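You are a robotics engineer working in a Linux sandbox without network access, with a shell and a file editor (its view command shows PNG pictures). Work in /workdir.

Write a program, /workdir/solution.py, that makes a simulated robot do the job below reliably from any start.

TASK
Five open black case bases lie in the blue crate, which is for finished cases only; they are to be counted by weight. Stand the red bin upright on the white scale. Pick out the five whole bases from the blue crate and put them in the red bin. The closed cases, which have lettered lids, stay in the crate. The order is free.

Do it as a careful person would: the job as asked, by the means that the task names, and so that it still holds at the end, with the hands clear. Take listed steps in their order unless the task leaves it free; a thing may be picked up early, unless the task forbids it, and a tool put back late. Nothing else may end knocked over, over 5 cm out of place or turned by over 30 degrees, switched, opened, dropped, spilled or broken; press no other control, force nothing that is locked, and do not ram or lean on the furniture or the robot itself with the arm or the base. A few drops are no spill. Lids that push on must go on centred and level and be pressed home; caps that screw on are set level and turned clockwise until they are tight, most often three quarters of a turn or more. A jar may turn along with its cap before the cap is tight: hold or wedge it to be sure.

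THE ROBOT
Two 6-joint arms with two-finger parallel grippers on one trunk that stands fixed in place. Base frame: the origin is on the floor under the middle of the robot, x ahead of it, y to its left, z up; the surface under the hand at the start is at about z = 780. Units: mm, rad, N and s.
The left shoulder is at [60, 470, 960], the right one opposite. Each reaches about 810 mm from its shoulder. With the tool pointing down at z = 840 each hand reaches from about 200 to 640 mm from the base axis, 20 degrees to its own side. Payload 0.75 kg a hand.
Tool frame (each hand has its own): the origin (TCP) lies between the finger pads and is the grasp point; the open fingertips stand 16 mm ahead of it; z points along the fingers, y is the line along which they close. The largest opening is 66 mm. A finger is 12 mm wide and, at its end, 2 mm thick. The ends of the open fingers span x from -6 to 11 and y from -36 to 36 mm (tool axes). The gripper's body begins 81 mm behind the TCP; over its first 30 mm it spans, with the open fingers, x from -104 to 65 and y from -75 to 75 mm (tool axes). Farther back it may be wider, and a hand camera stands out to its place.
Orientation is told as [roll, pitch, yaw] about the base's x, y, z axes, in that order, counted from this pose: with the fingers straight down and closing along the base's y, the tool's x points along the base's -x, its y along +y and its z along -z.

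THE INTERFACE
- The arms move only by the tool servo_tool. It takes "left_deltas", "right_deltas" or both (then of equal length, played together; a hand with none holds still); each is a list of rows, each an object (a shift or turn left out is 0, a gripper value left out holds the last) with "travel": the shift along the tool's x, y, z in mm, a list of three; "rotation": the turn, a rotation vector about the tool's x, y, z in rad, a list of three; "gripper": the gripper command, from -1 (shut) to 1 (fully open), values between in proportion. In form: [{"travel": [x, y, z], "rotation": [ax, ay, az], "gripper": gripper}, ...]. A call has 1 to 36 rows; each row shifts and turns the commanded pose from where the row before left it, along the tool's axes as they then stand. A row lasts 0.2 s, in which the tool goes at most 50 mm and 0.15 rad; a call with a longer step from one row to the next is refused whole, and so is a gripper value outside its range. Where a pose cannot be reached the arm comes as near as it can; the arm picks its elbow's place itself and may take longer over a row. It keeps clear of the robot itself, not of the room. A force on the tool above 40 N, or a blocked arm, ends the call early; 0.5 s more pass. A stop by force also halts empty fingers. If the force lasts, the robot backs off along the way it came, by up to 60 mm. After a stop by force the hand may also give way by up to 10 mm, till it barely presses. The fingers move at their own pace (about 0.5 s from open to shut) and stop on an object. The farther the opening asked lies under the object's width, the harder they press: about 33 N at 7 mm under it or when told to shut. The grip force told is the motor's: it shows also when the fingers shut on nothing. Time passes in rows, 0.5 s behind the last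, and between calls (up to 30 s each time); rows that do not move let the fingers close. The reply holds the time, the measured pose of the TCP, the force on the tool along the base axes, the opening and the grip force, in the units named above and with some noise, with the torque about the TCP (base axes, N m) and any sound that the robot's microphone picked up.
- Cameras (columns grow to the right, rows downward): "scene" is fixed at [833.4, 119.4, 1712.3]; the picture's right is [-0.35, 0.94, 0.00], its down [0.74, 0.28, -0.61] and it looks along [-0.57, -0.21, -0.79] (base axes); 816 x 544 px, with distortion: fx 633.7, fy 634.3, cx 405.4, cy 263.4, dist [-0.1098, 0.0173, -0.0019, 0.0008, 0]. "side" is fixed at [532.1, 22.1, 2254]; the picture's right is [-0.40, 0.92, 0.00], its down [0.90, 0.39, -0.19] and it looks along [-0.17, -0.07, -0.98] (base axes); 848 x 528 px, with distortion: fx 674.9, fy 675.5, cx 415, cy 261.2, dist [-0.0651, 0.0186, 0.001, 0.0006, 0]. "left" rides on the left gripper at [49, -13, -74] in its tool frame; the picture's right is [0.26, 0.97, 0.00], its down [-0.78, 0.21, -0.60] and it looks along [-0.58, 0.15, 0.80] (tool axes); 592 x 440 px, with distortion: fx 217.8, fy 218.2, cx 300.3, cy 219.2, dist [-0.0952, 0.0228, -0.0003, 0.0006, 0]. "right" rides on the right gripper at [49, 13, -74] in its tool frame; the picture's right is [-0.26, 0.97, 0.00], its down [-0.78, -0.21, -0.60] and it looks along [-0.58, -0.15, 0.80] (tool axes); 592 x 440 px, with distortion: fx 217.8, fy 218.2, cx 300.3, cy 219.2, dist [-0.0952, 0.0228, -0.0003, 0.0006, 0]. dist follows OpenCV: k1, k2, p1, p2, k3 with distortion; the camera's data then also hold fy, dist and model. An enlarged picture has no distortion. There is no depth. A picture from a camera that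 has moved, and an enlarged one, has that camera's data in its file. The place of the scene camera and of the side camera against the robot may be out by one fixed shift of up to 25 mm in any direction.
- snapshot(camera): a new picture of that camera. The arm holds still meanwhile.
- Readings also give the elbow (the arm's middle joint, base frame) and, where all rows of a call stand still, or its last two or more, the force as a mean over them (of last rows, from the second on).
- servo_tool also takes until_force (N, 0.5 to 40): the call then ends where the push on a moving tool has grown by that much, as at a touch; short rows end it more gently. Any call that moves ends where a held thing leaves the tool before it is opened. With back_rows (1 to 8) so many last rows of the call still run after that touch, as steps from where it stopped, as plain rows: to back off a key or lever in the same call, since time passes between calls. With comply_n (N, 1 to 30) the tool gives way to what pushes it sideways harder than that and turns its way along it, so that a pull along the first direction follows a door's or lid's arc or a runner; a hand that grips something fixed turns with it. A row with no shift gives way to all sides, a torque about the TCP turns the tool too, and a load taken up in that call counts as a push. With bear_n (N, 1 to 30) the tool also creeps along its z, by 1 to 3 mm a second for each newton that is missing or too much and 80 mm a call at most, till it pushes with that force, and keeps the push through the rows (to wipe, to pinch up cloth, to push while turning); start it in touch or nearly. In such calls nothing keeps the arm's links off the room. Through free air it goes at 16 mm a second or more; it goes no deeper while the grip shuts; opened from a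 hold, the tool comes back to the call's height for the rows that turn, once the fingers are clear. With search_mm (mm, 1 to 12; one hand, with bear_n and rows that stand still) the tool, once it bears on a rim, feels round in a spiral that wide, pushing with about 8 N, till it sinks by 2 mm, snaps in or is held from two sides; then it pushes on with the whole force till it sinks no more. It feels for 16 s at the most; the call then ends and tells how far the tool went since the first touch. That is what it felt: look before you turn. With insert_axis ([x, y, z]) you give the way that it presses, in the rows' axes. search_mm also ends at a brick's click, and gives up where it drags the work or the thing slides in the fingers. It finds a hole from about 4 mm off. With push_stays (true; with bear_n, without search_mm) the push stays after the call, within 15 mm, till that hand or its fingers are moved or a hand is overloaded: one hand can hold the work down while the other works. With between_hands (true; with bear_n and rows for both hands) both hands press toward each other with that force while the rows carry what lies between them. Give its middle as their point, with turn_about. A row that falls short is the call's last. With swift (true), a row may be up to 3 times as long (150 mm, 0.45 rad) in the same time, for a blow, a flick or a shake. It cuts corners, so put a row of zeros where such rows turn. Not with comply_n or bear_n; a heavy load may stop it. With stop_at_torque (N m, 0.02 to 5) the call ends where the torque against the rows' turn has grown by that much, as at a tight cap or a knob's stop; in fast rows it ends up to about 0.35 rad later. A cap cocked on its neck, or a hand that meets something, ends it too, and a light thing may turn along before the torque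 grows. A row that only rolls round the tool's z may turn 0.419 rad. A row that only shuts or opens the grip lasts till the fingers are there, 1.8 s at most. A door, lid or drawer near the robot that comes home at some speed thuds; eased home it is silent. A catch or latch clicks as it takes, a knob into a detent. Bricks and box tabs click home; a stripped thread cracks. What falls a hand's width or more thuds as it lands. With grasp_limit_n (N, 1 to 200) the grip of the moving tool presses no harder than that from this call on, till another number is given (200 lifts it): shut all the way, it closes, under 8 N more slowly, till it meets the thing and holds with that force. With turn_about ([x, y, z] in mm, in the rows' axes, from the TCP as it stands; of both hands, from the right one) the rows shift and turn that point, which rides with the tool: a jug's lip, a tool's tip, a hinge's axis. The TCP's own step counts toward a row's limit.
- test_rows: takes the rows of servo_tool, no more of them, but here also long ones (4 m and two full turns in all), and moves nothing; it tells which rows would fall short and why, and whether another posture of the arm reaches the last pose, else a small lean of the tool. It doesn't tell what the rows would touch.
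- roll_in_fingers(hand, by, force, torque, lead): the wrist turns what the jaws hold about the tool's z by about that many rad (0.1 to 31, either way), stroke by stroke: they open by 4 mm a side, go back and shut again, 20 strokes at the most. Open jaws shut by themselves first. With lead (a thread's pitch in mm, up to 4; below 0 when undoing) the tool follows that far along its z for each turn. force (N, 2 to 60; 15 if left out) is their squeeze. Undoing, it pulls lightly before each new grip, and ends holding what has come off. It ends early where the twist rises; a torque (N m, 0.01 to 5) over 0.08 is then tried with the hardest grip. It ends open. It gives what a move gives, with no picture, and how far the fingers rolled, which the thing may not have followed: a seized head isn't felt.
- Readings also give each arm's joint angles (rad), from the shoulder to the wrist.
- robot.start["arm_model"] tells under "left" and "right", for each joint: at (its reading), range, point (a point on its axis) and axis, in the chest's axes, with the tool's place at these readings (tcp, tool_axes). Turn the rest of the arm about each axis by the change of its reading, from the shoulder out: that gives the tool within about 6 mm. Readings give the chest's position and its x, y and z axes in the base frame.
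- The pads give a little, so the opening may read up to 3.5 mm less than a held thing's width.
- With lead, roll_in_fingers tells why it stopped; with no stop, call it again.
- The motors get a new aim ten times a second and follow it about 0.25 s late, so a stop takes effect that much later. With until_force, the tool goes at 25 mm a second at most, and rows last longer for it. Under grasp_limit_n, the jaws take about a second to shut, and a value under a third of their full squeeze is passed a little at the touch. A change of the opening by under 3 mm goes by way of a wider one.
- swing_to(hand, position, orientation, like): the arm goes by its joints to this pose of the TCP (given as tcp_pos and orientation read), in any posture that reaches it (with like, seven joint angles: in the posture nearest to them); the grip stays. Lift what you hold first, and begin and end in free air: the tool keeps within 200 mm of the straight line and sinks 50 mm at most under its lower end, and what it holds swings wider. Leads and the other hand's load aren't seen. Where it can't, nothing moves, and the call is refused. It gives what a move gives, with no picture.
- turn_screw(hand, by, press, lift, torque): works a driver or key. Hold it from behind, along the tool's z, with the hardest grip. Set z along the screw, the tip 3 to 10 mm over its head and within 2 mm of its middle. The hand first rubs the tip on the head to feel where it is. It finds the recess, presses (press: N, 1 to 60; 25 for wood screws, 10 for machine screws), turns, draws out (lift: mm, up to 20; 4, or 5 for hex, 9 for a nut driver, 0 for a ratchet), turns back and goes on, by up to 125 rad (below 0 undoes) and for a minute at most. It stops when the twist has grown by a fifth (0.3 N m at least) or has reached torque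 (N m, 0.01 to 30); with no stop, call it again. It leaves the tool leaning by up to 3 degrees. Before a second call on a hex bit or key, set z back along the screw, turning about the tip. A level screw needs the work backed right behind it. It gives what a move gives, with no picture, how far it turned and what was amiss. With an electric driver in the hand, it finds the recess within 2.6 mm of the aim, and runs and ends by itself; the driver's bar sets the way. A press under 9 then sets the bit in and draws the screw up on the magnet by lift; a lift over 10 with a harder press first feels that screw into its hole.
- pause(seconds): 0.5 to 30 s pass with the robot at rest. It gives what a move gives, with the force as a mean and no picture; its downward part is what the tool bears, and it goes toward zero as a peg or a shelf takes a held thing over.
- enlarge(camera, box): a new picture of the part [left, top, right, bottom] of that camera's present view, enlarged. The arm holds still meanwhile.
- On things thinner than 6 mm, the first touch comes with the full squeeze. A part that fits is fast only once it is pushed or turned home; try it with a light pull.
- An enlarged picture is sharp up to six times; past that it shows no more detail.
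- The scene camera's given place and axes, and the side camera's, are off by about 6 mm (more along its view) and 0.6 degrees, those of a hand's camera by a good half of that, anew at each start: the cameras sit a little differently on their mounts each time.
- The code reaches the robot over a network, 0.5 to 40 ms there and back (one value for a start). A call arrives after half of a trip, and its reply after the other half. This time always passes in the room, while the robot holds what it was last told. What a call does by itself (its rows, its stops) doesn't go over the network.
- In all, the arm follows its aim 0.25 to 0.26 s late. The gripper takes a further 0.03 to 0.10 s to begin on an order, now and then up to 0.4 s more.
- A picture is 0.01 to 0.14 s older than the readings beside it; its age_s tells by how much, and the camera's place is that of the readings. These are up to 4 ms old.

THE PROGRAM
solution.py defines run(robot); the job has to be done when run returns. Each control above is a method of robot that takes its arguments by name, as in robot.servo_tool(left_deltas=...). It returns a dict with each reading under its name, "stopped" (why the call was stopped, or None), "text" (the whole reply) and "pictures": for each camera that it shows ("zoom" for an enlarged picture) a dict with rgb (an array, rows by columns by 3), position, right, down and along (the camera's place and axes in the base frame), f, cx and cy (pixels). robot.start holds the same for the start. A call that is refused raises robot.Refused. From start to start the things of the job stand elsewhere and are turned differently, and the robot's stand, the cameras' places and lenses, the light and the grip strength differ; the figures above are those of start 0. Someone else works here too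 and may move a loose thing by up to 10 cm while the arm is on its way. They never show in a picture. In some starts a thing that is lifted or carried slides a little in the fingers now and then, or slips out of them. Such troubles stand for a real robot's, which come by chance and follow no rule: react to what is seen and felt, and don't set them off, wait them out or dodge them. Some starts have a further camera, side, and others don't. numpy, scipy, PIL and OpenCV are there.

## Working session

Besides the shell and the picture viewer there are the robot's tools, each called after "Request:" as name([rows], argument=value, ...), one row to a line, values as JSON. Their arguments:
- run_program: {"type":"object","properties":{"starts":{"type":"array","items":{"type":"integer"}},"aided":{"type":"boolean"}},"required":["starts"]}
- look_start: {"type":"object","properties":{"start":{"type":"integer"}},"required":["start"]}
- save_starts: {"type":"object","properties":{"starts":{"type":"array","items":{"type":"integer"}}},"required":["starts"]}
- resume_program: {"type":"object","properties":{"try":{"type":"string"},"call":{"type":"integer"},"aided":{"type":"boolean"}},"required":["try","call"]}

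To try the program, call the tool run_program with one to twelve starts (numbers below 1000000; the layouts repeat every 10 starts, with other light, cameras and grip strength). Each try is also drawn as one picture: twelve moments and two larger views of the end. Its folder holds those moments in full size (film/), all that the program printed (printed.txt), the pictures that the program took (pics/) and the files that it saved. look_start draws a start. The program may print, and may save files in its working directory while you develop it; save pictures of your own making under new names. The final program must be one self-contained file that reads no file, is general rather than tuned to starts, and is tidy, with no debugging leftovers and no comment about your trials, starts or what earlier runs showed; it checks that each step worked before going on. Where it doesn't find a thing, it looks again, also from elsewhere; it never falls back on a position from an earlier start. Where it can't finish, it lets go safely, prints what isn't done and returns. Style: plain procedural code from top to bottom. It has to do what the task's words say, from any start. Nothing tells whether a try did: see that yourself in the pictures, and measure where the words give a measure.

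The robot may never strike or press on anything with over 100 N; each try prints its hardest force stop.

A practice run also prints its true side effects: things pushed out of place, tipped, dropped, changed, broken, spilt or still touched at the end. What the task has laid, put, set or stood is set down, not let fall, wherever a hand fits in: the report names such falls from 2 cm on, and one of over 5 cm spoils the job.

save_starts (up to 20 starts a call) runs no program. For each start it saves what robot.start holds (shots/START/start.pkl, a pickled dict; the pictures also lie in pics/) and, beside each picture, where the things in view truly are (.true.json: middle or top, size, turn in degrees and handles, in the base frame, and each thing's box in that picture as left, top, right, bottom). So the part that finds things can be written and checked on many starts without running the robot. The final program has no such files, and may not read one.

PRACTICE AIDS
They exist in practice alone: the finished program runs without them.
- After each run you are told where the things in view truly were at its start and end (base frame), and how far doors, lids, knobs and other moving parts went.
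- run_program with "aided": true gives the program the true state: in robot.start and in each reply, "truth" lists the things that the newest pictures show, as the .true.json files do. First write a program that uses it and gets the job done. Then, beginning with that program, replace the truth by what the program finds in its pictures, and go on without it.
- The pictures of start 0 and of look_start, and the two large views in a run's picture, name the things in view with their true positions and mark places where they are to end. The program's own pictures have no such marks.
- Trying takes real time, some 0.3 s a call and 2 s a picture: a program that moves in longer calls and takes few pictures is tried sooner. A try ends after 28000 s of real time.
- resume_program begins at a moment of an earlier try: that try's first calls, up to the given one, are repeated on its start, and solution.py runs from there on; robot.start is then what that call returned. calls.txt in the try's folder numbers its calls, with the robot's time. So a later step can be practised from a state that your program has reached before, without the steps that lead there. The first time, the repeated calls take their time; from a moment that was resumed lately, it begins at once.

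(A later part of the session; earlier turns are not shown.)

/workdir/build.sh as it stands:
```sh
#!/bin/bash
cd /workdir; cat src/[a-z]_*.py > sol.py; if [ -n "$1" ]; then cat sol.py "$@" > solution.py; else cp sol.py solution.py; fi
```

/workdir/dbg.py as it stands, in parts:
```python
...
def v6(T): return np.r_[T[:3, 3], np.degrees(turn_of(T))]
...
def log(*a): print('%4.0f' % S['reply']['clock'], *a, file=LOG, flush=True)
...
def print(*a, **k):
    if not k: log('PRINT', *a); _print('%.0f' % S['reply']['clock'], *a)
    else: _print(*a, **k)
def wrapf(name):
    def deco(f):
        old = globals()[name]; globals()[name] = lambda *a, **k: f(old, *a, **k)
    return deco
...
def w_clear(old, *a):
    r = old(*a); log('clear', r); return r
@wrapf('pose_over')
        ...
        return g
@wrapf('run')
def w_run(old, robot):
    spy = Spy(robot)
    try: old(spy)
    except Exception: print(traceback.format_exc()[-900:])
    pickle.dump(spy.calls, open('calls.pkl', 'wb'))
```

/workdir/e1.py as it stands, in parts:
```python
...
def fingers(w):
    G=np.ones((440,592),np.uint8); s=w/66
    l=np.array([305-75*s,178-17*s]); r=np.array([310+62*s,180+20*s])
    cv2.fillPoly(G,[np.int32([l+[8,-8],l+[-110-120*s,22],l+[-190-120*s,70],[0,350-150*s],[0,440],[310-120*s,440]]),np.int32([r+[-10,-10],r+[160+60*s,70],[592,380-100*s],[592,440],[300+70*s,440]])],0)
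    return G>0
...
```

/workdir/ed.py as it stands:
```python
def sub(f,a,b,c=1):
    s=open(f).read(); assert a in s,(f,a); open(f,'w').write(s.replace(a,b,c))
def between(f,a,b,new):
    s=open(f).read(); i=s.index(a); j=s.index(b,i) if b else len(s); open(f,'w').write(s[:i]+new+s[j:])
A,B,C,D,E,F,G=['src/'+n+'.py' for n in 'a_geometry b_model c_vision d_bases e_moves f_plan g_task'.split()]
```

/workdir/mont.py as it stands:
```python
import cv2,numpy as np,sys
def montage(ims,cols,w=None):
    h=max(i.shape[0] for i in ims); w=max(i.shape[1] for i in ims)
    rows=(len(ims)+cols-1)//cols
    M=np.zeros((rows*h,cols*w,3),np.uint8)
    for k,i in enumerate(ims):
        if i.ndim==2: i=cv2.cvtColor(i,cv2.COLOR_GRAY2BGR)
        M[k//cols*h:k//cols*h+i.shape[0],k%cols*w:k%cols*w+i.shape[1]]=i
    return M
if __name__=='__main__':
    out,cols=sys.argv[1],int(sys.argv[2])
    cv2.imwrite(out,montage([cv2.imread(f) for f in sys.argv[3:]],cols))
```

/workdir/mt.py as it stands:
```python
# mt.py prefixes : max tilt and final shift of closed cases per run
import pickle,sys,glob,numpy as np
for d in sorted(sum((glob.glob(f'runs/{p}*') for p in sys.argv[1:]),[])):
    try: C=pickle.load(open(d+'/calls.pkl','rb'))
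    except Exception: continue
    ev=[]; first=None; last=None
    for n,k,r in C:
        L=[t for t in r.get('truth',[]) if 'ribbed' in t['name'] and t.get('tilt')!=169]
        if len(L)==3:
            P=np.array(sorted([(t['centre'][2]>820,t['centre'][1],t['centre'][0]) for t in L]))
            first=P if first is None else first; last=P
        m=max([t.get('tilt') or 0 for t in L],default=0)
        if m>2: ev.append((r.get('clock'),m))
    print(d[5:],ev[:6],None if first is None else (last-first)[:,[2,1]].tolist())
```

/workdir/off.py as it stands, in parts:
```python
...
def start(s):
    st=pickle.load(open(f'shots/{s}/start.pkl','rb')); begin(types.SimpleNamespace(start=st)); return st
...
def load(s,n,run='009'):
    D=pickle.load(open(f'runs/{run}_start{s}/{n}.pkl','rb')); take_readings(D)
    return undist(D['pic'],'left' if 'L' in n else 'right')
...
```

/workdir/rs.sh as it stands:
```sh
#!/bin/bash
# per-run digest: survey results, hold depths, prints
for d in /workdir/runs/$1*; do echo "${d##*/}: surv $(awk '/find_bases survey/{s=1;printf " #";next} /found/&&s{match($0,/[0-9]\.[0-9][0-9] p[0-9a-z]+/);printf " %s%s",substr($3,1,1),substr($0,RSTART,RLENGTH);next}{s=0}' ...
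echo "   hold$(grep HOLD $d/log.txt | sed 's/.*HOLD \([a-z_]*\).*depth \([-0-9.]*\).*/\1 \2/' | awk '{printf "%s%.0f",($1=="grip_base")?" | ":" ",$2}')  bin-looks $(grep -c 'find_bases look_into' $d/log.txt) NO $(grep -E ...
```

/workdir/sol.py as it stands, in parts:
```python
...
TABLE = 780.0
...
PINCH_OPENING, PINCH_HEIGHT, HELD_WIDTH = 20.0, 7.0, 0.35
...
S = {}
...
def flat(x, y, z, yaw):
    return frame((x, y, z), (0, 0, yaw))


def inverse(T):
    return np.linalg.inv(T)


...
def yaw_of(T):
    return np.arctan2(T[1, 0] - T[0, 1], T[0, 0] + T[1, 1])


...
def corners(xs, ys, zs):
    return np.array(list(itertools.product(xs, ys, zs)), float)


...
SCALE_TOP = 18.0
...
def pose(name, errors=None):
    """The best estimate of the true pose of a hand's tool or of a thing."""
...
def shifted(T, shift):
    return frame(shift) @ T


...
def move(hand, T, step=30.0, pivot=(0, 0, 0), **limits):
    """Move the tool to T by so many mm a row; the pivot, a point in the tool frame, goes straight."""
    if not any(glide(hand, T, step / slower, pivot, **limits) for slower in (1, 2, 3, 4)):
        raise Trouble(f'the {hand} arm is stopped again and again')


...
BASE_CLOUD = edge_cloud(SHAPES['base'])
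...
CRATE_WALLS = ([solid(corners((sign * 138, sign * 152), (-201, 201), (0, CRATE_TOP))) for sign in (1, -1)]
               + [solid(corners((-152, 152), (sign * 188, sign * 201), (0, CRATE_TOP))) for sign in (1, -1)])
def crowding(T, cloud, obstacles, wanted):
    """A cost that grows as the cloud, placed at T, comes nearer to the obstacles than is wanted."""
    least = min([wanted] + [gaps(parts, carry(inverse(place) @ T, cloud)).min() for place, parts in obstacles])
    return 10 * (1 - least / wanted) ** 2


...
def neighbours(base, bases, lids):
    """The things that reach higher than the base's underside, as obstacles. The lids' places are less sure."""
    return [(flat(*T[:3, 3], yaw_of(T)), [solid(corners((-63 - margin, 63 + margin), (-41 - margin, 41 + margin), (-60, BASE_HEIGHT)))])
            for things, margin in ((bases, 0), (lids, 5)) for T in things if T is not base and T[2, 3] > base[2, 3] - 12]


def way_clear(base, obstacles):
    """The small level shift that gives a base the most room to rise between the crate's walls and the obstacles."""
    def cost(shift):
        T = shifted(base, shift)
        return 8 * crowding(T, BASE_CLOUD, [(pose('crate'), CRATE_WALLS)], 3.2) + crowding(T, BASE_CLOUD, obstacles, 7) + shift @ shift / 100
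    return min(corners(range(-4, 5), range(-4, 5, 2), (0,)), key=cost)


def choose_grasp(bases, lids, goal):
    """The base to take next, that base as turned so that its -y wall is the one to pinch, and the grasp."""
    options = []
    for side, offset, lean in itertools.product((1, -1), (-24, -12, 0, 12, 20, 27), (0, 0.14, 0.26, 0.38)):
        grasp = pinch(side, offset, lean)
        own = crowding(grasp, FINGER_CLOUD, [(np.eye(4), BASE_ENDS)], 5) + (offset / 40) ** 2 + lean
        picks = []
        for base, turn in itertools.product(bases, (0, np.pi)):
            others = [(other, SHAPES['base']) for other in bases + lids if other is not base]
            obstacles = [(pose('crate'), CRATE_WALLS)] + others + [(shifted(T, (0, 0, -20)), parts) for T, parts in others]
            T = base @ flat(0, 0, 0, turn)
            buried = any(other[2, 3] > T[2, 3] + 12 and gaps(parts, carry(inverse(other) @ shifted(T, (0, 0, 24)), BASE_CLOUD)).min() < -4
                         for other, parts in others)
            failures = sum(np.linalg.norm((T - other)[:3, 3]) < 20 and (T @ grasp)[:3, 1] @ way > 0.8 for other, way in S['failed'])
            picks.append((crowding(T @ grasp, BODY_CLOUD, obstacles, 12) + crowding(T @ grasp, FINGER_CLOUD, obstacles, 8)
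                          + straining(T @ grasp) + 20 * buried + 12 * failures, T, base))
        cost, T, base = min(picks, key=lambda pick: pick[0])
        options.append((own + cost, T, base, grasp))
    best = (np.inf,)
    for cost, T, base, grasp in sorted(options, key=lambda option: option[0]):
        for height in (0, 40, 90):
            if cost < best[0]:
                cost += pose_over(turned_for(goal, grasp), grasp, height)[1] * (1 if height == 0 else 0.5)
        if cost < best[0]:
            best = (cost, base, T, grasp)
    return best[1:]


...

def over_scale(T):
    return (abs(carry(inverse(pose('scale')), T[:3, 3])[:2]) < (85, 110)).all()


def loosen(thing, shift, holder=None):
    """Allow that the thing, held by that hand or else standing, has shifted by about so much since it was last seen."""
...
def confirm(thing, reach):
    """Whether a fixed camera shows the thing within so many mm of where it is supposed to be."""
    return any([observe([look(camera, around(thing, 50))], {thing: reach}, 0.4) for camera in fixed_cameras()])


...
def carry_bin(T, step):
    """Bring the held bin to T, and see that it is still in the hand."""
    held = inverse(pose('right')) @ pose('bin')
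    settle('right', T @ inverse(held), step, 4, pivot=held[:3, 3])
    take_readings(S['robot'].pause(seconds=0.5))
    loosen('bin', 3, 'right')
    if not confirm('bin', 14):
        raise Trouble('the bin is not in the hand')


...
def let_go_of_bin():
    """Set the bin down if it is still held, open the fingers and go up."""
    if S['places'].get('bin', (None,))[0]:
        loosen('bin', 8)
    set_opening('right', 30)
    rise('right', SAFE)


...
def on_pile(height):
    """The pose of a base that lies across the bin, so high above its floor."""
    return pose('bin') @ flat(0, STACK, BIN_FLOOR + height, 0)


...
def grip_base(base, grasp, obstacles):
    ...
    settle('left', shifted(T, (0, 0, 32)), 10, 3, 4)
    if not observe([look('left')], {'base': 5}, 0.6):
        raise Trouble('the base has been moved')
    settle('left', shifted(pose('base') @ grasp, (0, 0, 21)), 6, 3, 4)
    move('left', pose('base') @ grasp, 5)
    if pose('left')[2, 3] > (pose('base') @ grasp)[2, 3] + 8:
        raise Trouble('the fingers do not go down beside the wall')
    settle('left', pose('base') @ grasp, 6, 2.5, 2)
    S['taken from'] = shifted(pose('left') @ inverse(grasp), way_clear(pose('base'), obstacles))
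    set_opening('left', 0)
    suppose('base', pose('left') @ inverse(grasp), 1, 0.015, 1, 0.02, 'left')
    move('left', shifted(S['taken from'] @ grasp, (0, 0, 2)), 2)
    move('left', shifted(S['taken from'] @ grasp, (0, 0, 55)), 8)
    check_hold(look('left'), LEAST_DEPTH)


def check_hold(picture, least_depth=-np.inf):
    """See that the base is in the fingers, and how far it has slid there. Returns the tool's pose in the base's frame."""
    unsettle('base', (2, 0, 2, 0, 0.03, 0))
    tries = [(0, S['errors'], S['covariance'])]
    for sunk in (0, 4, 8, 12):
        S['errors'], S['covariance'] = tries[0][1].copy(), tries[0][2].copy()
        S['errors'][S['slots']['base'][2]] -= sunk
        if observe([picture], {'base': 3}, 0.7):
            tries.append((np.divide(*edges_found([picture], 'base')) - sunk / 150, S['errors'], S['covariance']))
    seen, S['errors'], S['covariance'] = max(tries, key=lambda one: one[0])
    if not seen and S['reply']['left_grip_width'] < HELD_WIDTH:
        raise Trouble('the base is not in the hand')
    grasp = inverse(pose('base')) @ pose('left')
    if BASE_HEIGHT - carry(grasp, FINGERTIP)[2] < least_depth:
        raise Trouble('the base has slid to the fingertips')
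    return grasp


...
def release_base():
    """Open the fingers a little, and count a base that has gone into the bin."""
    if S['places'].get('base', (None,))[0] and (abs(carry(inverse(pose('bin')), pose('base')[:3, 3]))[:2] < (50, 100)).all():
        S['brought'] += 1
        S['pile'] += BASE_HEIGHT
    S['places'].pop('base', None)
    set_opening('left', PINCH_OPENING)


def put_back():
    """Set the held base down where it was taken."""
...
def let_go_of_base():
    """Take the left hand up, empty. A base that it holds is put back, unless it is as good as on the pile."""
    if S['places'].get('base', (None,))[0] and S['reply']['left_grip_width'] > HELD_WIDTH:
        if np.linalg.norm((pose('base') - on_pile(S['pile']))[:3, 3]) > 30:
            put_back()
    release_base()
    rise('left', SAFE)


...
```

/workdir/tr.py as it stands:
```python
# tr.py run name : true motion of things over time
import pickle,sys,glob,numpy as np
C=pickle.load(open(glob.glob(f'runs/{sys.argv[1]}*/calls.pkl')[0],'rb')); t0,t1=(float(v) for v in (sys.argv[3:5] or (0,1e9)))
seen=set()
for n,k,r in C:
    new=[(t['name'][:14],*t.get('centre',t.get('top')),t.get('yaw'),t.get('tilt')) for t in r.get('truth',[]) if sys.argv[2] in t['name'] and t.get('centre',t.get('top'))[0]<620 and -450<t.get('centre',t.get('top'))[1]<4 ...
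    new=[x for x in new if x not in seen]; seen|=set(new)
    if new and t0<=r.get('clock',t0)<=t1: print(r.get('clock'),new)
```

```bash
cd /workdir && cp -r src /tmp/src_018 && python3 - <<'E'
from ed import *
between(F,'def way_clear','def choose_grasp','''def way_clear(base, obstacles):
    """The small level shift and turn that gives a base the most room to rise between the crate's walls and the obstacles."""
    options = []
    for x, y, turn in corners(range(-6, 7), range(-4, 5, 2), range(-3, 4)):
        change = flat(x, y, 0, turn / 60)
        options.append((8 * crowding(base @ change, BASE_CLOUD, [(pose('crate'), CRATE_WALLS)], 3.5)
                        + crowding(base @ change, BASE_CLOUD, obstacles, 7) + (x * x + y * y + turn * turn) / 100, change))
    return min(options, key=lambda option: option[0])[1]


''')
sub(G,"S['taken from'] = shifted(pose('left') @ inverse(grasp), way_clear(pose('base'), obstacles))","S['taken from'] = pose('left') @ inverse(grasp) @ way_clear(pose('base'), obstacles)")
sub(G,"""    if not confirm('bin', 14):
""","""    if not confirm('bin', 14) and not holds('right'):
""")
sub(G,"""def over_scale(T):""",'''def taken(thing):
    """Whether a hand has gripped the thing and not let it go."""
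    return thing in S['places'] and S['places'][thing][0] is not None


def holds(hand):
    """Whether there is something between the hand's shut fingers."""
    return S['reply'][hand + '_grip_width'] > HELD_WIDTH


def over_scale(T):''')
sub(G,"""    if S['places'].get('bin', (None,))[0]:
        loosen('bin', 8)
""","""    if taken('bin'):
        near_scale = np.linalg.norm((pose('bin') - pose('scale'))[:2, 3]) < 220
        drop = pose('bin')[2, 3] - TABLE - SCALE_TOP * near_scale
        if holds('right') and drop > 8:
            move('right', shifted(pose('right'), (0, 0, -drop)), 5)
        loosen('bin', 8)
""")
sub(G,"if not seen and S['reply']['left_grip_width'] < HELD_WIDTH:","if not seen and not holds('left'):")
sub(G,"if S['places'].get('base', (None,))[0] and (abs(","if taken('base') and (abs(")
sub(G,"""    if S['places'].get('base', (None,))[0] and S['reply']['left_grip_width'] > HELD_WIDTH:
        if np.linalg.norm((pose('base') - on_pile(S['pile']))[:3, 3]) > 30:
            put_back()
""","""    if taken('base') and holds('left') and np.linalg.norm((pose('base') - on_pile(S['pile']))[:3, 3]) > 30:
        put_back()
""")
sub('dbg.py',"r = old(*a); log('clear', r); return r","r = old(*a); log('clear', v6((inverse(pose('crate')) @ pose('base') @ r))[[0, 1, 5]], v6(r)[[0, 1, 5]]); return r")
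open('noside.py','w').write('''
@wrapf('run')
def n_run(old, robot):
    robot.start['pictures'].pop('side', None); old(robot)
''')
E
./build.sh dbg.py noside.py && python3 -c "import solution"; python3 - <<'E'
import sys,time; sys.path.insert(0,'/workdir')
import numpy as np, pickle, glob
import sol
from sol import *
# offline check of way_clear on the survey of run 28
p,st,tr=pickle.load(open('/workdir/runs/018_start28/p085.pkl','rb')); S.update(st)
cr=pose('crate'); lid=cr@flat(59.3,120.8,33.1,0)
print(np.round(cr,2))
for yaw in (0,np.pi):
  for x in (-2,0,2):
    b=pose('base')@flat(x,0,0,yaw); t=time.time(); r=way_clear(b,neighbours(b,[b],[lid])); T=inverse(cr)@b@r
    print(np.round((inverse(cr)@b)[:3,3],1),np.degrees(yaw_of(inverse(cr)@b)).round(1),'->',np.round(T[:3,3],1),np.degrees(yaw_of(T)).round(1),time.time()-t)
E
```

```text
[[ 1.0000e+00 -1.0000e-02 -0.0000e+00  4.0738e+02]
 [ 1.0000e-02  1.0000e+00  0.0000e+00  1.9842e+02]
 [ 0.0000e+00 -0.0000e+00  1.0000e+00  7.8056e+02]
 [ 0.0000e+00  0.0000e+00  0.0000e+00  1.0000e+00]]
[-69.9 110.2  12.7] 2.9 -> [-72.  112.1  12.7] 0.1 0.20712733268737793
[-67.9 110.3  12.7] 2.9 -> [-72.  112.1  12.7] 0.1 0.2047419548034668
[-65.9 110.4  12.7] 2.9 -> [-72.  112.1  12.7] 0.1 0.2052621841430664
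[-69.9 110.2  12.7] -177.1 -> [-72.  112.1  12.7] -179.9 0.20424652099609375
[-67.9 110.3  12.7] -177.1 -> [-72.  112.1  12.7] -179.9 0.2043895721435547
[-65.9 110.4  12.7] -177.1 -> [-72.  112.1  12.7] -179.9 0.20228910446166992
```

Request:
run_program(starts=[7,3,9,28,4,12], aided=true)

```text
start 7: the program ran to its end; ended at 623 s after 324 calls; force stops 0; side effects: none; picture: runs/019_start7/film.png
truly, at the start (base frame, mm): parts bin middle [352.0, -382.0, 842.0], turned 133.0 degrees; scale pan top [370.0, -92.0, 798.0], turned 0.0 degrees; case base middle [475.0, 90.0, 803.0], turned 0.0 degrees; case base middle [340.0, 209.0, 803.0], turned 0.0 degrees; case base middle [345.0, 90.0, 803.0], turned 0.0 degrees; case base middle [476.0, 211.0, 828.0], turned 3.0 degrees; case base middle [342.0, 308.0, 804.0], turned 3.0 degrees; finished case crate middle [410.0, 200.0, 865.0], turned -90.0 degrees; scale middle [370.0, -110.0, 789.0], turned 0.0 degrees; ribbed case lid middle [466.0, 221.0, 806.0], turned 2.0 degrees; scale tare button middle [425.0, -196.0, 799.0], slid to -0.0 (shut 0.0, open 2.0); ribbed case lid middle [466.0, 314.0, 831.0], turned 1.0 degrees; card case middle [466.0, 314.0, 829.0], turned 1.0 degrees; ribbed case lid middle [467.0, 315.0, 806.0], turned -1.0 degrees; card case middle [467.0, 315.0, 804.0], turned -1.0 degrees
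truly, at the end (base frame, mm): parts bin middle [350.0, -90.0, 860.0], turned -87.0 degrees; scale pan top [370.0, -92.0, 798.0], turned 0.0 degrees; case base middle [311.0, -94.0, 813.0], turned 91.0 degrees; case base middle [311.0, -90.0, 903.0], turned 92.0 degrees; case base middle [313.0, -92.0, 881.0], turned 93.0 degrees; case base middle [314.0, -92.0, 836.0], turned 92.0 degrees; case base middle [312.0, -96.0, 858.0], turned -87.0 degrees; finished case crate middle [410.0, 200.0, 865.0], turned -90.0 degrees; ribbed case lid middle [467.0, 314.0, 832.0], turned 1.0 degrees; card case middle [467.0, 314.0, 829.0], turned 1.0 degrees; ribbed case lid middle [467.0, 315.0, 807.0], turned -1.0 degrees; scale tare button middle [425.0, -196.0, 799.0], slid to -0.0 (shut 0.0, open 2.0); card case middle [467.0, 315.0, 803.0], turned -1.0 degrees; parts bin middle [380.0, 550.0, 842.0], turned -87.0 degrees; ribbed case lid middle [466.0, 221.0, 806.0], turned 2.0 degrees; scale middle [370.0, -110.0, 789.0], turned 0.0 degrees
truly, parts that move: scale tare button slides from 0 (shut) to 2 (open) mm: -0 at the start, -0 to -0 on the way, -0 at the end
623 Done: the bin stands on the scale with the five bases in it.

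start 3: the program ran to its end; ended at 623 s after 324 calls; force stops 0; side effects: none; picture: runs/019_start3/film.png
truly, at the start (base frame, mm): parts bin middle [372.0, -381.0, 842.0], turned -1.0 degrees; scale pan top [420.0, -92.0, 798.0], turned 0.0 degrees; case base middle [525.0, 90.0, 803.0], turned 0.0 degrees; case base middle [390.0, 209.0, 803.0], turned 0.0 degrees; case base middle [395.0, 90.0, 803.0], turned 0.0 degrees; case base middle [526.0, 211.0, 828.0], turned 3.0 degrees; case base middle [392.0, 308.0, 804.0], turned 3.0 degrees; scale middle [420.0, -110.0, 789.0], turned 0.0 degrees; finished case crate middle [460.0, 200.0, 865.0], turned -90.0 degrees; scale tare button middle [475.0, -196.0, 799.0], slid to -0.0 (shut 0.0, open 2.0); ribbed case lid middle [516.0, 221.0, 806.0], turned 2.0 degrees; card case middle [516.0, 221.0, 803.0], turned 2.0 degrees; ribbed case lid middle [516.0, 314.0, 831.0], turned 1.0 degrees; card case middle [516.0, 314.0, 829.0], turned 1.0 degrees; ribbed case lid middle [517.0, 315.0, 806.0], turned -1.0 degrees
truly, at the end (base frame, mm): parts bin middle [392.0, -90.0, 860.0], turned -89.0 degrees; scale pan top [420.0, -92.0, 798.0], turned 0.0 degrees; case base middle [357.0, -93.0, 903.0], turned -89.0 degrees; case base middle [355.0, -97.0, 836.0], turned -90.0 degrees; case base middle [354.0, -92.0, 881.0], turned 91.0 degrees; case base middle [360.0, -95.0, 813.0], turned -90.0 degrees; case base middle [357.0, -93.0, 858.0], turned -89.0 degrees; finished case crate middle [460.0, 200.0, 865.0], turned -90.0 degrees; ribbed case lid middle [516.0, 314.0, 832.0], turned 2.0 degrees; card case middle [516.0, 314.0, 829.0], turned 2.0 degrees; parts bin middle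 [430.0, 550.0, 842.0], turned -87.0 degrees; ribbed case lid middle [516.0, 314.0, 807.0], turned -1.0 degrees; scale tare button middle [475.0, -196.0, 799.0], slid to -0.0 (shut 0.0, open 2.0); card case middle [516.0, 314.0, 803.0], turned -1.0 degrees; scale middle [420.0, -110.0, 789.0], turned 0.0 degrees; ribbed case lid middle [517.0, 221.0, 806.0], turned 2.0 degrees
truly, parts that move: scale tare button slides from 0 (shut) to 2 (open) mm: -0 at the start, -0 to -0 on the way, -0 at the end
623 Done: the bin stands on the scale with the five bases in it.

start 9: the program ran to its end; ended at 585 s after 333 calls; force stops 0; side effects: none; picture: runs/019_start9/film.png
truly, at the start (base frame, mm): parts bin middle [322.0, -327.0, 842.0], turned 13.0 degrees; scale pan top [370.0, -42.0, 798.0], turned 0.0 degrees; case base middle [475.0, 140.0, 803.0], turned 0.0 degrees; case base middle [340.0, 259.0, 803.0], turned 0.0 degrees; case base middle [345.0, 140.0, 803.0], turned 0.0 degrees; case base middle [477.0, 261.0, 828.0], turned 3.0 degrees; case base middle [342.0, 358.0, 804.0], turned 3.0 degrees; finished case crate middle [410.0, 250.0, 865.0], turned -90.0 degrees; scale middle [370.0, -60.0, 789.0], turned 0.0 degrees; scale tare button middle [425.0, -146.0, 799.0], slid to -0.0 (shut 0.0, open 2.0); ribbed case lid middle [466.0, 271.0, 806.0], turned 2.0 degrees; card case middle [466.0, 271.0, 803.0], turned 2.0 degrees; ribbed case lid middle [466.0, 364.0, 831.0], turned 1.0 degrees; card case middle [466.0, 364.0, 829.0], turned 1.0 degrees; ribbed case lid middle [467.0, 365.0, 806.0], turned -1.0 degrees; card case middle [467.0, 365.0, 804.0], turned -1.0 degrees
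truly, at the end (base frame, mm): parts bin middle [364.0, -36.0, 860.0], turned -88.0 degrees; scale pan top [370.0, -42.0, 798.0], turned 0.0 degrees; case base middle [332.0, -35.0, 836.0], turned 92.0 degrees; case base middle [327.0, -36.0, 858.0], turned -88.0 degrees; case base middle [331.0, -35.0, 903.0], turned 93.0 degrees; case base middle [329.0, -36.0, 813.0], turned 90.0 degrees; case base middle [328.0, -39.0, 881.0], turned -88.0 degrees; finished case crate middle [410.0, 250.0, 865.0], turned -90.0 degrees; ribbed case lid middle [466.0, 364.0, 832.0], turned 2.0 degrees; card case middle [466.0, 364.0, 829.0], turned 2.0 degrees; ribbed case lid middle [466.0, 365.0, 807.0], turned -1.0 degrees; ribbed case lid middle [468.0, 271.0, 806.0], turned 2.0 degrees; card case middle [466.0, 365.0, 803.0], turned -1.0 degrees; card case middle [468.0, 271.0, 803.0], turned 2.0 degrees; scale tare button middle [425.0, -146.0, 799.0], slid to -0.0 (shut 0.0, open 2.0); parts bin middle [380.0, 600.0, 842.0], turned -87.0 degrees
truly, parts that move: scale tare button slides from 0 (shut) to 2 (open) mm: -0 at the start, -0 to -0 on the way, -0 at the end
585 Done: the bin stands on the scale with the five bases in it.

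start 28: the program ran to its end; ended at 606 s after 330 calls; force stops 0; side effects: none; picture: runs/019_start28/film.png
truly, at the start (base frame, mm): parts bin middle [361.0, -410.0, 842.0], turned 91.0 degrees; scale pan top [370.0, -92.0, 798.0], turned 0.0 degrees; case base middle [475.0, 90.0, 803.0], turned 0.0 degrees; case base middle [340.0, 209.0, 803.0], turned 0.0 degrees; case base middle [345.0, 90.0, 803.0], turned 0.0 degrees; case base middle [476.0, 211.0, 828.0], turned 3.0 degrees; case base middle [342.0, 308.0, 804.0], turned 3.0 degrees; finished case crate middle [410.0, 200.0, 865.0], turned -90.0 degrees; scale middle [370.0, -110.0, 789.0], turned 0.0 degrees; scale tare button middle [425.0, -196.0, 799.0], slid to -0.0 (shut 0.0, open 2.0); ribbed case lid middle [466.0, 221.0, 806.0], turned 2.0 degrees; card case middle [466.0, 221.0, 803.0], turned 2.0 degrees; ribbed case lid middle [466.0, 314.0, 831.0], turned 1.0 degrees; card case middle [466.0, 314.0, 829.0], turned 1.0 degrees; ribbed case lid middle [467.0, 315.0, 806.0], turned -1.0 degrees; card case middle [467.0, 315.0, 804.0], turned -1.0 degrees
truly, at the end (base frame, mm): parts bin middle [350.0, -89.0, 860.0], turned -90.0 degrees; scale pan top [370.0, -92.0, 798.0], turned 0.0 degrees; case base middle [314.0, -86.0, 813.0], turned 89.0 degrees; case base middle [314.0, -90.0, 858.0], turned -90.0 degrees; case base middle [316.0, -88.0, 881.0], turned 90.0 degrees; case base middle [314.0, -91.0, 836.0], turned -91.0 degrees; case base middle [315.0, -88.0, 903.0], turned 90.0 degrees; finished case crate middle [409.0, 200.0, 865.0], turned -90.0 degrees; ribbed case lid middle [465.0, 314.0, 832.0], turned 1.0 degrees; card case middle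 [465.0, 314.0, 829.0], turned 1.0 degrees; ribbed case lid middle [465.0, 315.0, 807.0], turned -1.0 degrees; card case middle [466.0, 315.0, 803.0], turned -1.0 degrees; parts bin middle [380.0, 550.0, 842.0], turned -87.0 degrees; ribbed case lid middle [466.0, 221.0, 806.0], turned 2.0 degrees; scale tare button middle [425.0, -196.0, 799.0], slid to -0.0 (shut 0.0, open 2.0); card case middle [466.0, 221.0, 803.0], turned 2.0 degrees
truly, parts that move: scale tare button slides from 0 (shut) to 2 (open) mm: -0 at the start, -0 to -0 on the way, -0 at the end
606 Done: the bin stands on the scale with the five bases in it.

start 4: the program ran to its end; ended at 605 s after 328 calls; force stops 0; side effects: none; picture: runs/019_start4/film.png
truly, at the start (base frame, mm): parts bin middle [361.0, -402.0, 842.0], turned 12.0 degrees; scale pan top [370.0, -92.0, 798.0], turned 0.0 degrees; case base middle [475.0, 90.0, 803.0], turned 0.0 degrees; case base middle [340.0, 209.0, 803.0], turned 0.0 degrees; case base middle [345.0, 90.0, 803.0], turned 0.0 degrees; case base middle [476.0, 211.0, 828.0], turned 3.0 degrees; case base middle [342.0, 308.0, 804.0], turned 3.0 degrees; finished case crate middle [410.0, 200.0, 865.0], turned -90.0 degrees; scale middle [370.0, -110.0, 789.0], turned 0.0 degrees; scale tare button middle [425.0, -196.0, 799.0], slid to -0.0 (shut 0.0, open 2.0); ribbed case lid middle [466.0, 221.0, 806.0], turned 2.0 degrees; ribbed case lid middle [466.0, 314.0, 831.0], turned 1.0 degrees; card case middle [466.0, 221.0, 803.0], turned 2.0 degrees; card case middle [466.0, 314.0, 829.0], turned 1.0 degrees; ribbed case lid middle [467.0, 315.0, 806.0], turned -1.0 degrees; card case middle [466.0, 315.0, 804.0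], turned -1.0 degrees
truly, at the end (base frame, mm): parts bin middle [350.0, -87.0, 860.0], turned -90.0 degrees; scale pan top [370.0, -92.0, 798.0], turned 0.0 degrees; case base middle [315.0, -84.0, 813.0], turned 89.0 degrees; case base middle [316.0, -83.0, 881.0], turned -90.0 degrees; case base middle [313.0, -89.0, 903.0], turned 90.0 degrees; case base middle [315.0, -86.0, 836.0], turned 90.0 degrees; case base middle [315.0, -87.0, 858.0], turned -91.0 degrees; finished case crate middle [410.0, 200.0, 865.0], turned -90.0 degrees; ribbed case lid middle [466.0, 314.0, 832.0], turned 2.0 degrees; card case middle [466.0, 314.0, 829.0], turned 2.0 degrees; ribbed case lid middle [466.0, 315.0, 807.0], turned -1.0 degrees; card case middle [466.0, 315.0, 803.0], turned -1.0 degrees; scale tare button middle [425.0, -196.0, 799.0], slid to -0.0 (shut 0.0, open 2.0); parts bin middle [380.0, 550.0, 842.0], turned -87.0 degrees; ribbed case lid middle [467.0, 221.0, 806.0], turned 2.0 degrees; card case middle [467.0, 221.0, 803.0], turned 2.0 degrees
truly, parts that move: scale tare button slides from 0 (shut) to 2 (open) mm: -0 at the start, -0 to -0 on the way, -0 at the end
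605 Done: the bin stands on the scale with the five bases in it.

start 12: the program ran to its end; ended at 566 s after 322 calls; force stops 0; side effects: none; picture: runs/019_start12/film.png
truly, at the start (base frame, mm): parts bin middle [352.0, -304.0, 842.0], turned -79.0 degrees; scale pan top [370.0, -42.0, 798.0], turned 0.0 degrees; case base middle [475.0, 140.0, 803.0], turned 0.0 degrees; case base middle [340.0, 259.0, 803.0], turned 0.0 degrees; case base middle [345.0, 140.0, 803.0], turned 0.0 degrees; case base middle [477.0, 261.0, 828.0], turned 3.0 degrees; case base middle [342.0, 358.0, 804.0], turned 3.0 degrees; finished case crate middle [410.0, 250.0, 865.0], turned -90.0 degrees; scale middle [370.0, -60.0, 789.0], turned 0.0 degrees; scale tare button middle [425.0, -146.0, 799.0], slid to -0.0 (shut 0.0, open 2.0); ribbed case lid middle [466.0, 364.0, 831.0], turned 1.0 degrees; ribbed case lid middle [466.0, 271.0, 806.0], turned 2.0 degrees; card case middle [466.0, 364.0, 829.0], turned 1.0 degrees; card case middle [466.0, 271.0, 803.0], turned 2.0 degrees; ribbed case lid middle [467.0, 365.0, 806.0], turned -1.0 degrees; card case middle [467.0, 365.0, 804.0], turned -1.0 degrees
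truly, at the end (base frame, mm): parts bin middle [364.0, -44.0, 860.0], turned -90.0 degrees; scale pan top [370.0, -42.0, 798.0], turned 0.0 degrees; case base middle [327.0, -43.0, 813.0], turned 90.0 degrees; case base middle [326.0, -45.0, 836.0], turned -90.0 degrees; case base middle [325.0, -42.0, 903.0], turned 90.0 degrees; case base middle [327.0, -44.0, 858.0], turned 90.0 degrees; case base middle [327.0, -46.0, 881.0], turned -89.0 degrees; finished case crate middle [410.0, 250.0, 865.0], turned -90.0 degrees; ribbed case lid middle [467.0, 363.0, 832.0], turned 2.0 degrees; card case middle [467.0, 363.0, 829.0], turned 2.0 degrees; ribbed case lid middle [467.0, 364.0, 807.0], turned 0.0 degrees; ribbed case lid middle [468.0, 271.0, 806.0], turned 2.0 degrees; card case middle [467.0, 364.0, 803.0], turned 0.0 degrees; card case middle [468.0, 271.0, 803.0], turned 2.0 degrees; scale tare button middle [425.0, -146.0, 799.0], slid to -0.0 (shut 0.0, open 2.0); parts bin middle [380.0, 600.0, 842.0], turned -87.0 degrees
truly, parts that move: scale tare button slides from 0 (shut) to 2 (open) mm: -0 at the start, -0 to -0 on the way, -0 at the end
566 Done: the bin stands on the scale with the five bases in it.
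```

View /workdir/runs/019_start3/film.png

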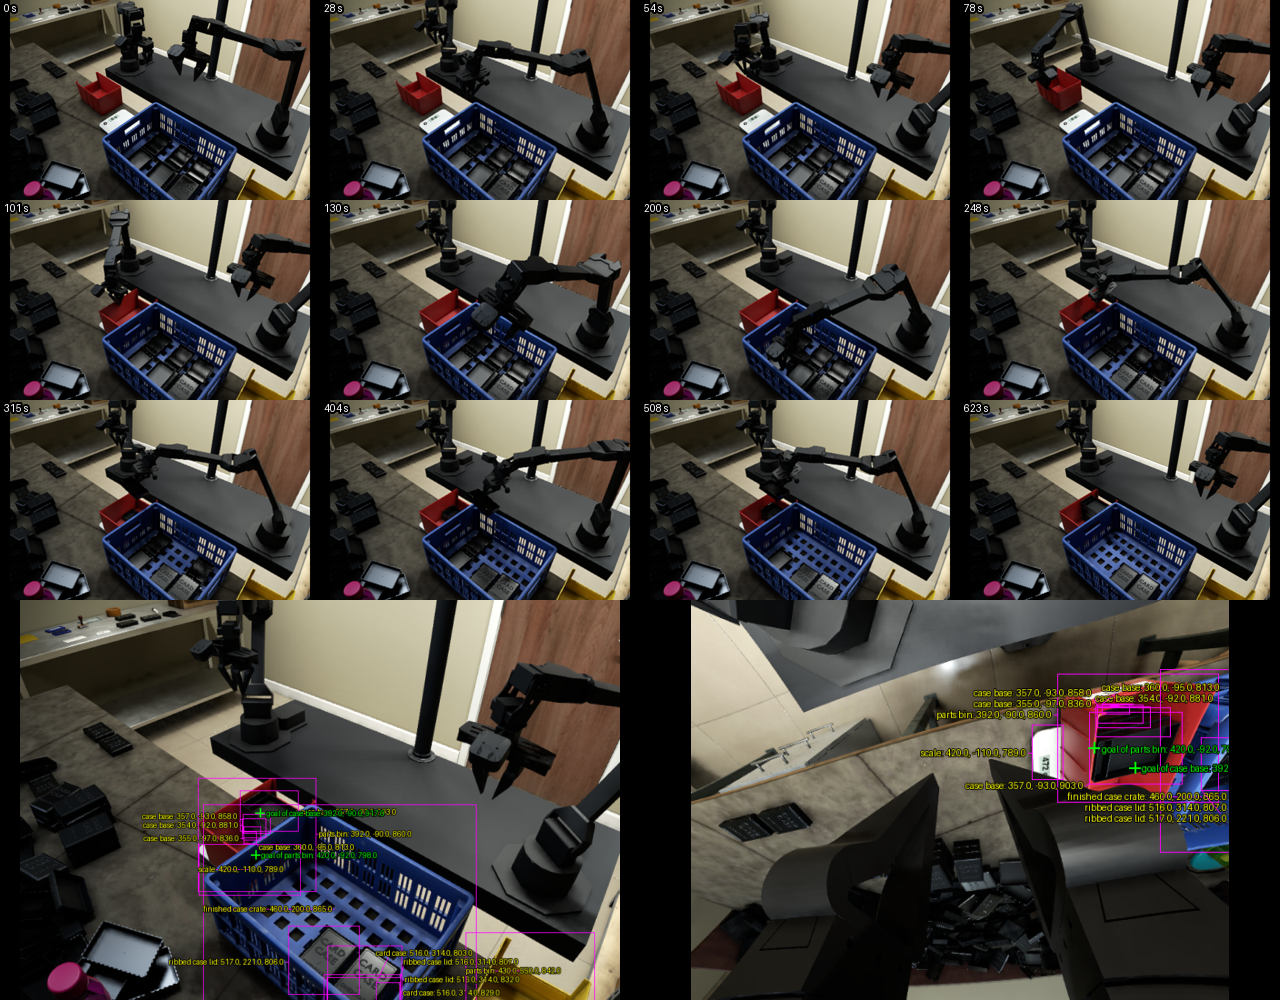

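```bash
cd /workdir; ./rs.sh 019; python3 mt.py 019; for r in runs/019*; do echo "$(basename $r) $(grep -c ' side ' $r/log.txt) $(grep ' clear ' $r/log.txt | sed 's/.*clear//' | tr -s ' ' | tr -d '\n')"; done; grep -h ' NO ' runs/019*/log.txt | cut -c1-140; grep -h ' scene ' runs/019*/log.txt | grep carry_bin | sed 's/.*| bin //' | awk '{split($1,a,"/"); printf "%.2f ", a[1]/a[2]}'
```

```text
019_start12: surv  # b1.34p3 b1.34p2 b1.26p4 b1.18p3 b1.15p11 l0.67p83
   hold | 16 16 10 11 | 15 15 14 14 | 16 16 16 16 | 14 14 10 10 | 15 15 15 15  bin-looks 1 NO 0
019_start28: surv  # b2.60p2 b2.09p3 b1.95p3 b1.93p6 b1.19p14 l0.78p123
   hold | 16 16 16 16 | 15 16 15 15 | 13 14 13 13 | 16 16 16 16 | 16 16 16 16  bin-looks 1 NO 1
019_start3: surv  # b2.11p4 b1.98p4 b1.92p5 b1.54p11 b0.90p16 l0.58p126
   hold | 15 15 13 13 | 13 14 13 13 | 13 13 12 12 | 15 16 16 16 | 16 17 16 16  bin-looks 1 NO 0
019_start4: surv  # b1.34p2 b1.31p3 b1.23p3 b1.11p5 b0.96p12 l0.89p87
   hold | 16 16 15 15 | 15 15 15 15 | 15 14 13 13 | 12 12 11 11 | 15 16 15 15  bin-looks 1 NO 1
019_start7: surv  # b1.54p2 b1.44p3 b1.08p7 b0.96p15 l0.94p102 b0.68p4
   hold | 15 15 15 15 | 16 16 14 15 | 14 14 13 12 | 16 16 12 12 | 16 16 9 9  bin-looks 1 NO 0
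019_start9: surv  # b1.67p3 b1.62p3 b1.54p2 b1.54p5 b1.05p13 l0.88p90
   hold | 16 16 14 15 | 16 16 17 17 | 16 16 14 14 | 14 14 13 13 | 14 14 15 15  bin-looks 1 NO 1
019_start12 [] [[2.0, 0.0], [0.0, -1.0], [1.0, -1.0]]
019_start28 [] [[0.0, 0.0], [-2.0, 0.0], [-1.0, 0.0]]
019_start3 [] [[1.0, 0.0], [-1.0, -1.0], [0.0, 0.0]]
019_start4 [] [[1.0, 0.0], [-1.0, 0.0], [0.0, 0.0]]
019_start7 [] [[0.0, 0.0], [0.0, 0.0], [1.0, 0.0]]
019_start9 [] [[2.0, 0.0], [-1.0, 0.0], [0.0, 0.0]]
019_start12 0  [ 70. -109.3 -178.8] [-4. 0. 1.] [-70.8 9.8 -0.5] [0. 0. 0.] [ 68.4 11.8 -177.4] [0. 0. 0.] [-71.5 104.9 0.9] [-2. -4. -1.] [ -65.1 -109.4 -179.8] [0. 0. 0.]
019_start28 0  [ 67.8 -109.6 179.7] [-3. 0. 0.] [65.6 11. 2.5] [0. 0. 0.] [-72. 8.9 -0.1] [0. 0. 0.] [ -65.5 -109.5 -179.8] [0. 0. 0.] [-71.9 109. 0.3] [-3. 0. -2.9]
019_start3 0  [65.2 10.3 2.5] [0. 0. 0.] [-71.9 7. 0.3] [ 0. -2. 0.] [-71.3 103.8 1.6] [-2. -4. -1.] [ -67.8 -108.3 -179.8] [3. 0. 0.] [ 65.1 -108.6 -179.9] [0. 0. 0.]
019_start4 0  [ 70.3 -109.6 -179.2] [-5. 0. 1.] [ 66.9 11.5 -177.8] [0. 0. 0.] [-71.5 107.9 0.7] [-2. 0. -1.] [-71.7 9.3 0.3] [-2. 0. 1.] [ -64.4 -108.6 179.6] [0. 0. 0.]
019_start7 0  [ 69.4 -108.7 179.9] [-3. 0. 0.] [ 67.6 12.3 -177.3] [0. 0. 0.] [-70.5 106.2 2.4] [-1. -2. 0.] [ -64.3 -108.1 179.7] [0. 0. 0.] [ -70.7 10.8 -178. ] [1. 0. 1.9]
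019_start9 0  [ 68.1 10.8 -177.2] [0. 0. 0.] [ 68.5 -110.1 -179.8] [-2. 0. 0.] [-71.4 8.6 0.6] [-2. 0. 1.] [-72. 107.7 0.1] [-4. 0. -2.9] [ -64.6 -109.5 180. ] [0. 0. 0.]
  48 pic 10 right survey_scale<run  | crate NO 13/15 | scale 176/180 d[ 0.3  1.3 -1.3  0.5  0.1 -0. ] | bin 211/322 d[ 0.   0.3 -4.4  0.   0
  62 pic 14 right sight<grip_bin<stand_bin  | crate NO 0/0 | scale NO 0/19 | bin 101/101 d[ 1.6 -0.1 -0.6 -0.1 -0.  -0.2] at[ 344.3 -315.3  
  40 pic 8 right sight<survey_scale<run  | crate 266/269 d[ -6.2  -8.8 -26.7  -2.9  -0.6   1.1] | scale 182/182 d[ -1.4  -9.5 -12.4  -2.8  -
  50 pic 10 right survey_scale<run  | crate NO 8/11 | scale 177/177 d[-0.1 -1.4 -1.6  0.3  0.3 -0.1] | bin 269/270 d[-2.1  0.5 -3.9  0.3 -0.
  64 pic 14 right sight<grip_bin<stand_bin  | crate NO 0/3 | scale 94/94 d[-2.1  2.5  1.1  0.3  0.1 -0. ] | bin 215/272 d[-1.8 -0.4 -0.5  0.
  49 pic 10 right survey_scale<run  | crate NO 0/15 | scale 180/180 d[ 0.8  1.5 -6.4  0.7  0.3 -0.5] | bin 313/381 d[ -1.4   1.6 -10.2   0.7
  40 pic 8 right sight<survey_scale<run  | crate 269/269 d[ -9.7  -2.5 -17.3  -1.3   1.4  -1.3] | scale 182/182 d[-18.   -1.4 -10.4  -1.2   
  50 pic 10 right survey_scale<run  | crate NO 8/8 | scale 180/180 d[-1.5  0.4 -2.3  0.3  0.6  0.2] | bin 320/381 d[-0.3  0.6 -4.3  0.5  0.5
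  49 pic 10 right survey_scale<run  | crate NO 9/9 | scale 180/180 d[ 0.4 -0.  -2.2  0.2 -0.1 -0.1] | bin 284/304 d[-0.5 -0.4 -3.8 -0.2 -0.1
  65 pic 14 right sight<grip_bin<stand_bin  | crate NO 54/207 | scale 65/65 d[-1.   1.3  0.3  0.1  0.2  0. ] | bin 189/274 d[ 1.4 -0.2 -0.2 
  41 pic 8 right sight<survey_scale<run  | crate 305/309 d[  3.5   1.8 -10.6  -0.4   0.8  -0.7] | scale 182/182 d[-2.3  2.  -9.2 -0.4  0.8 -
  51 pic 10 right survey_scale<run  | crate NO 5/9 | scale 180/180 d[ 1.   1.3 -1.1  0.3  0.2  0.3] | bin 256/360 d[ 3.6 -0.  -2.8  0.4  0.1
0.76 0.85 0.88 0.74 0.57 0.68 0.69 0.63 0.83 0.83 0.86 0.72 0.80 0.84 0.67 0.66 0.68 0.53 0.55 0.65 0.82 0.93 0.89 0.78 0.72 0.70 0.58 0.52 
```

```bash
cd /workdir && awk '$1>=520 && $1<=600' runs/019_start7/log.txt | grep -E 'HOLD|bring_base|CHOOSE|SOUND' | cut -c1-200; python3 tr.py 019_start7 "case base" 550 600 | cut -c1-150; cat sl2.py | head -40
```

```text
 522 mv l bring_base<fill_bin<run [275. -90. 929.] d35 err [ -0.6   0.9 -10.8   1.2   0.6  -0.2] F [ 12. -28.   0.] q3 1.05
 524 mv l bring_base<fill_bin<run [275. -90. 964.] d46 err [ 0.4  2.2 -2.7  0.3 -0.1  0.4] F [ -1.   3. -10.] q3 0.98
 525 mv l bring_base<fill_bin<run [275. -89. 999.] d39 err [-0.7  1.2  3.8 -0.3 -0.1  0.2] F [-0.  3. -8.] q3 0.92
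 534 CHOOSE [ -68.8    9.9   10.1   -0.4    0.1 -179.4] grasp [  0.  -36.7   7. ] [  0.  -21.8  -0. ]
 574 pic 71 HOLD grip_base<fill_bin<run depth 15.9 [67 71]  TE[-0.   0.5 -1.4] t0
 578 mv l bring_base<fill_bin<run [ 357.  245. 1004.] d139 err [-0.3 -1.9 -2.   0.5  0.4  0. ] F [ -0.   0. -10.] q3 1.46
 580 pic 72 HOLD bring_base<fill_bin<run depth 16.1 [63 70]  TE[ 0.   0.1 -1.3] t1
 587 mv l bring_base<fill_bin<run [ 275.   80. 1004.] d183 err [-0.4  0.5  0.6  0.1 -0.7 -0.1] F [ 13. -14.   2.] q3 1.73
 589 mv l bring_base<fill_bin<run [275. -90. 994.] d171 err [ 0.6  0.2 -0.9  0.5 -0.6  0.4] F [-12.  25.  -9.] q3 0.92
 591 pic 73 HOLD bring_base<fill_bin<run depth 9.4 [80 83]  TE[ 1.3  0.4 -2.1] t2
 591 pic 73 left bring_base<fill_bin<run  | bin 43/45 d[-0.5 -0.1 -0.7 -0.   0.1 -0. ] at[347.7 -90.5 797.8 -88.4   0. ] TE[-0.7  2.  -2.3] t0
 594 mv l settle<bring_base<fill_bin [ 274.  -89. 1002.] d8 err [ 1.1 -1.8 -8.   0.6  0.3  0.2] F [ 13. -25.   3.] q3 0.90
 596 mv l settle<bring_base<fill_bin [275. -90. 953.] d41 err [-2.2  0.5  9.6 -0.6 -0.5 -0.4] F [ 2. -5.  7.] q3 1.00
 597 mv l settle<bring_base<fill_bin [275. -90. 953.] d10 err [-0.6 -0.1 -0.6 -0.1  0.1  0.3] F [-2.  6.  3.] q3 1.00
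 599 pic 74 HOLD bring_base<fill_bin<run depth 9.2 [81 83]  TE[ 2.2  0.4 -1.6] t1
None [('case base', 341.0, 301.0, 861.0, 2.0, 1)]
570.5 [('case base', 340.0, 210.0, 804.0, 1.0, 0)]
572.5 [('case base', 338.0, 212.0, 854.0, 1.0, 0)]
573.9 [('case base', 338.0, 212.0, 855.0, 1.0, 0)]
578.2 [('case base', 353.0, 208.0, 991.0, 2.0, 1)]
579.6 [('case base', 353.0, 208.0, 992.0, 2.0, 1)]
586.8 [('case base', 309.0, 80.0, 989.0, 92.0, 3)]
589.2 [('case base', 314.0, -90.0, 977.0, 92.0, 2)]
590.6 [('case base', 314.0, -91.0, 977.0, 92.0, 2)]
594.0 [('case base', 313.0, -91.0, 978.0, 92.0, 3)]
596.2 [('case base', 310.0, -90.0, 945.0, 92.0, 2)]
597.2 [('case base', 312.0, -90.0, 935.0, 92.0, 1)]
598.6 [('case base', 312.0, -90.0, 934.0, 92.0, 1)]
# true sinking of the held base, relative to the corrected tool pose, call by call
import sys,glob
from ds import *
start(0)
for a in sys.argv[1:]:
  for d in sorted(glob.glob(f'runs/{a}*')):
    C=pickle.load(open(d+'/calls.pkl','rb')); state(sorted(glob.glob(d+'/p*.pkl'))[-1]); out=[]; ref=None
    for n,k,r in C:
        if 'left_tcp_pos' not in r or n=='start': continue
        held=r['left_grasp_force']>10 and r['left_grip_width']>0.2
        if not held:
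            if ref is not None and r.get('stopped'): out[-1].append('OUT')
            ref=None; continue
        b=[t for t in r.get('truth',[]) if t['name']=='case base']
        if not b: continue
        take_readings(r); T=pose('left'); t=min(b,key=lambda t:np.linalg.norm(t['centre']-carry(T,(0,0,5))))
        v=carry(inverse(T),t['centre'])
        if ref is None: ref=v; out.append([]); last=T; path=0; prev=v
        path+=np.linalg.norm((T-last)[:3,3]); last=T
        if np.linalg.norm(v-prev)>2.8 and np.linalg.norm(v-ref)<40: out[-1].append('%.0fmm:%s'%(path,(v-ref).round().astype(int).tolist()))
        prev=v
    print(d[5:],' | '.join(' '.join(o) for o in out).replace(', ',','))
```

```bash
cd /workdir && timeout 500 python3 sl2.py 019 018 2>&1 | cut -c1-330
```

```text
019_start12 383mm:[14,7,3] | 328mm:[0,-12,-2] | 409mm:[13,7,-5] | 399mm:[0,-11,1] | 291mm:[12,5,-6] 462mm:[12,8,-6]
019_start28 385mm:[0,2,-1] | 405mm:[5,3,-1] | 339mm:[4,0,-2] | 301mm:[-1,4,0] | 346mm:[-2,3,2]
019_start3 412mm:[-8,-11,0] | 347mm:[-9,-9,-2] 520mm:[-7,-7,-1] | 415mm:[-9,-9,-1] | 310mm:[9,-6,-6] | 314mm:[-6,-11,-1]
019_start4 383mm:[2,-1,0] | 410mm:[3,-2,0] | 404mm:[-4,-5,1] | 338mm:[-3,-5,0] | 302mm:[1,-2,0]
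019_start7 557mm:[2,4,-1] | 419mm:[5,1,2] | 410mm:[-5,-2,3] 578mm:[-6,1,4] | 301mm:[3,-2,-2] 470mm:[4,1,2] | 374mm:[6,-2,3] 545mm:[6,2,4]
019_start9 399mm:[-3,4,1] | 380mm:[-5,4,2] | 321mm:[0,3,2] | 370mm:[-2,4,1] | 290mm:[-5,4,1]
018_start28 386mm:[-1,2,0] | 412mm:[-1,2,1] | 336mm:[5,2,-1] 506mm:[5,-1,-1] | 300mm:[0,5,0] | 344mm:[-3,3,1]
018_start29 403mm:[-2,0,1] | 51mm:[0,0,5] 382mm:[-3,-1,6] | 308mm:[-1,3,7] | 393mm:[-2,2,4] | 283mm:[-4,0,1]
018_start30 50mm:[1,1,3] 376mm:[-5,4,4] | 403mm:[-6,3,3] | 397mm:[2,6,0] | 322mm:[2,6,0] | 295mm:[-5,4,1]
018_start31  |  | 304mm:[-4,2,-1] | 363mm:[-4,1,-1] | 
018_start32 378mm:[12,6,-4] 550mm:[13,7,0] | 406mm:[13,6,-3] | 324mm:[0,-11,-2] | 381mm:[0,-11,-1] | 347mm:[12,5,-3] 517mm:[13,7,1]
018_start33 411mm:[-4,-4,-1] | 406mm:[-4,-1,-1] |  | 308mm:[0,1,-3] | 315mm:[-2,-3,-2]
018_start34 387mm:[3,1,-1] | 408mm:[4,1,-1] | 402mm:[-3,-6,1] | 300mm:[3,0,-1] | 361mm:[5,0,1]
018_start35 372mm:[-3,0,1] | 402mm:[-2,0,0] | 321mm:[1,3,1] | 365mm:[0,4,2] | 
```

```bash
cd /workdir && cat fig.py; python3 fig.py 019_start7 71 72 73 74
```

```text
# fig.py run n1 n2 ... -> v/a.png
import sys,glob,cv2,numpy as np
from mont import montage
d=glob.glob(f'runs/{sys.argv[1]}*')[0]
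ims=[cv2.imread(f'{d}/o{int(n):03d}.jpg') for n in sys.argv[2:]]
ims=[cv2.resize(i,None,fx=592/i.shape[1],fy=592/i.shape[1]) for i in ims if i is not None]
cv2.imwrite('v/a.png',montage(ims,2 if len(ims)<5 else 3))
```

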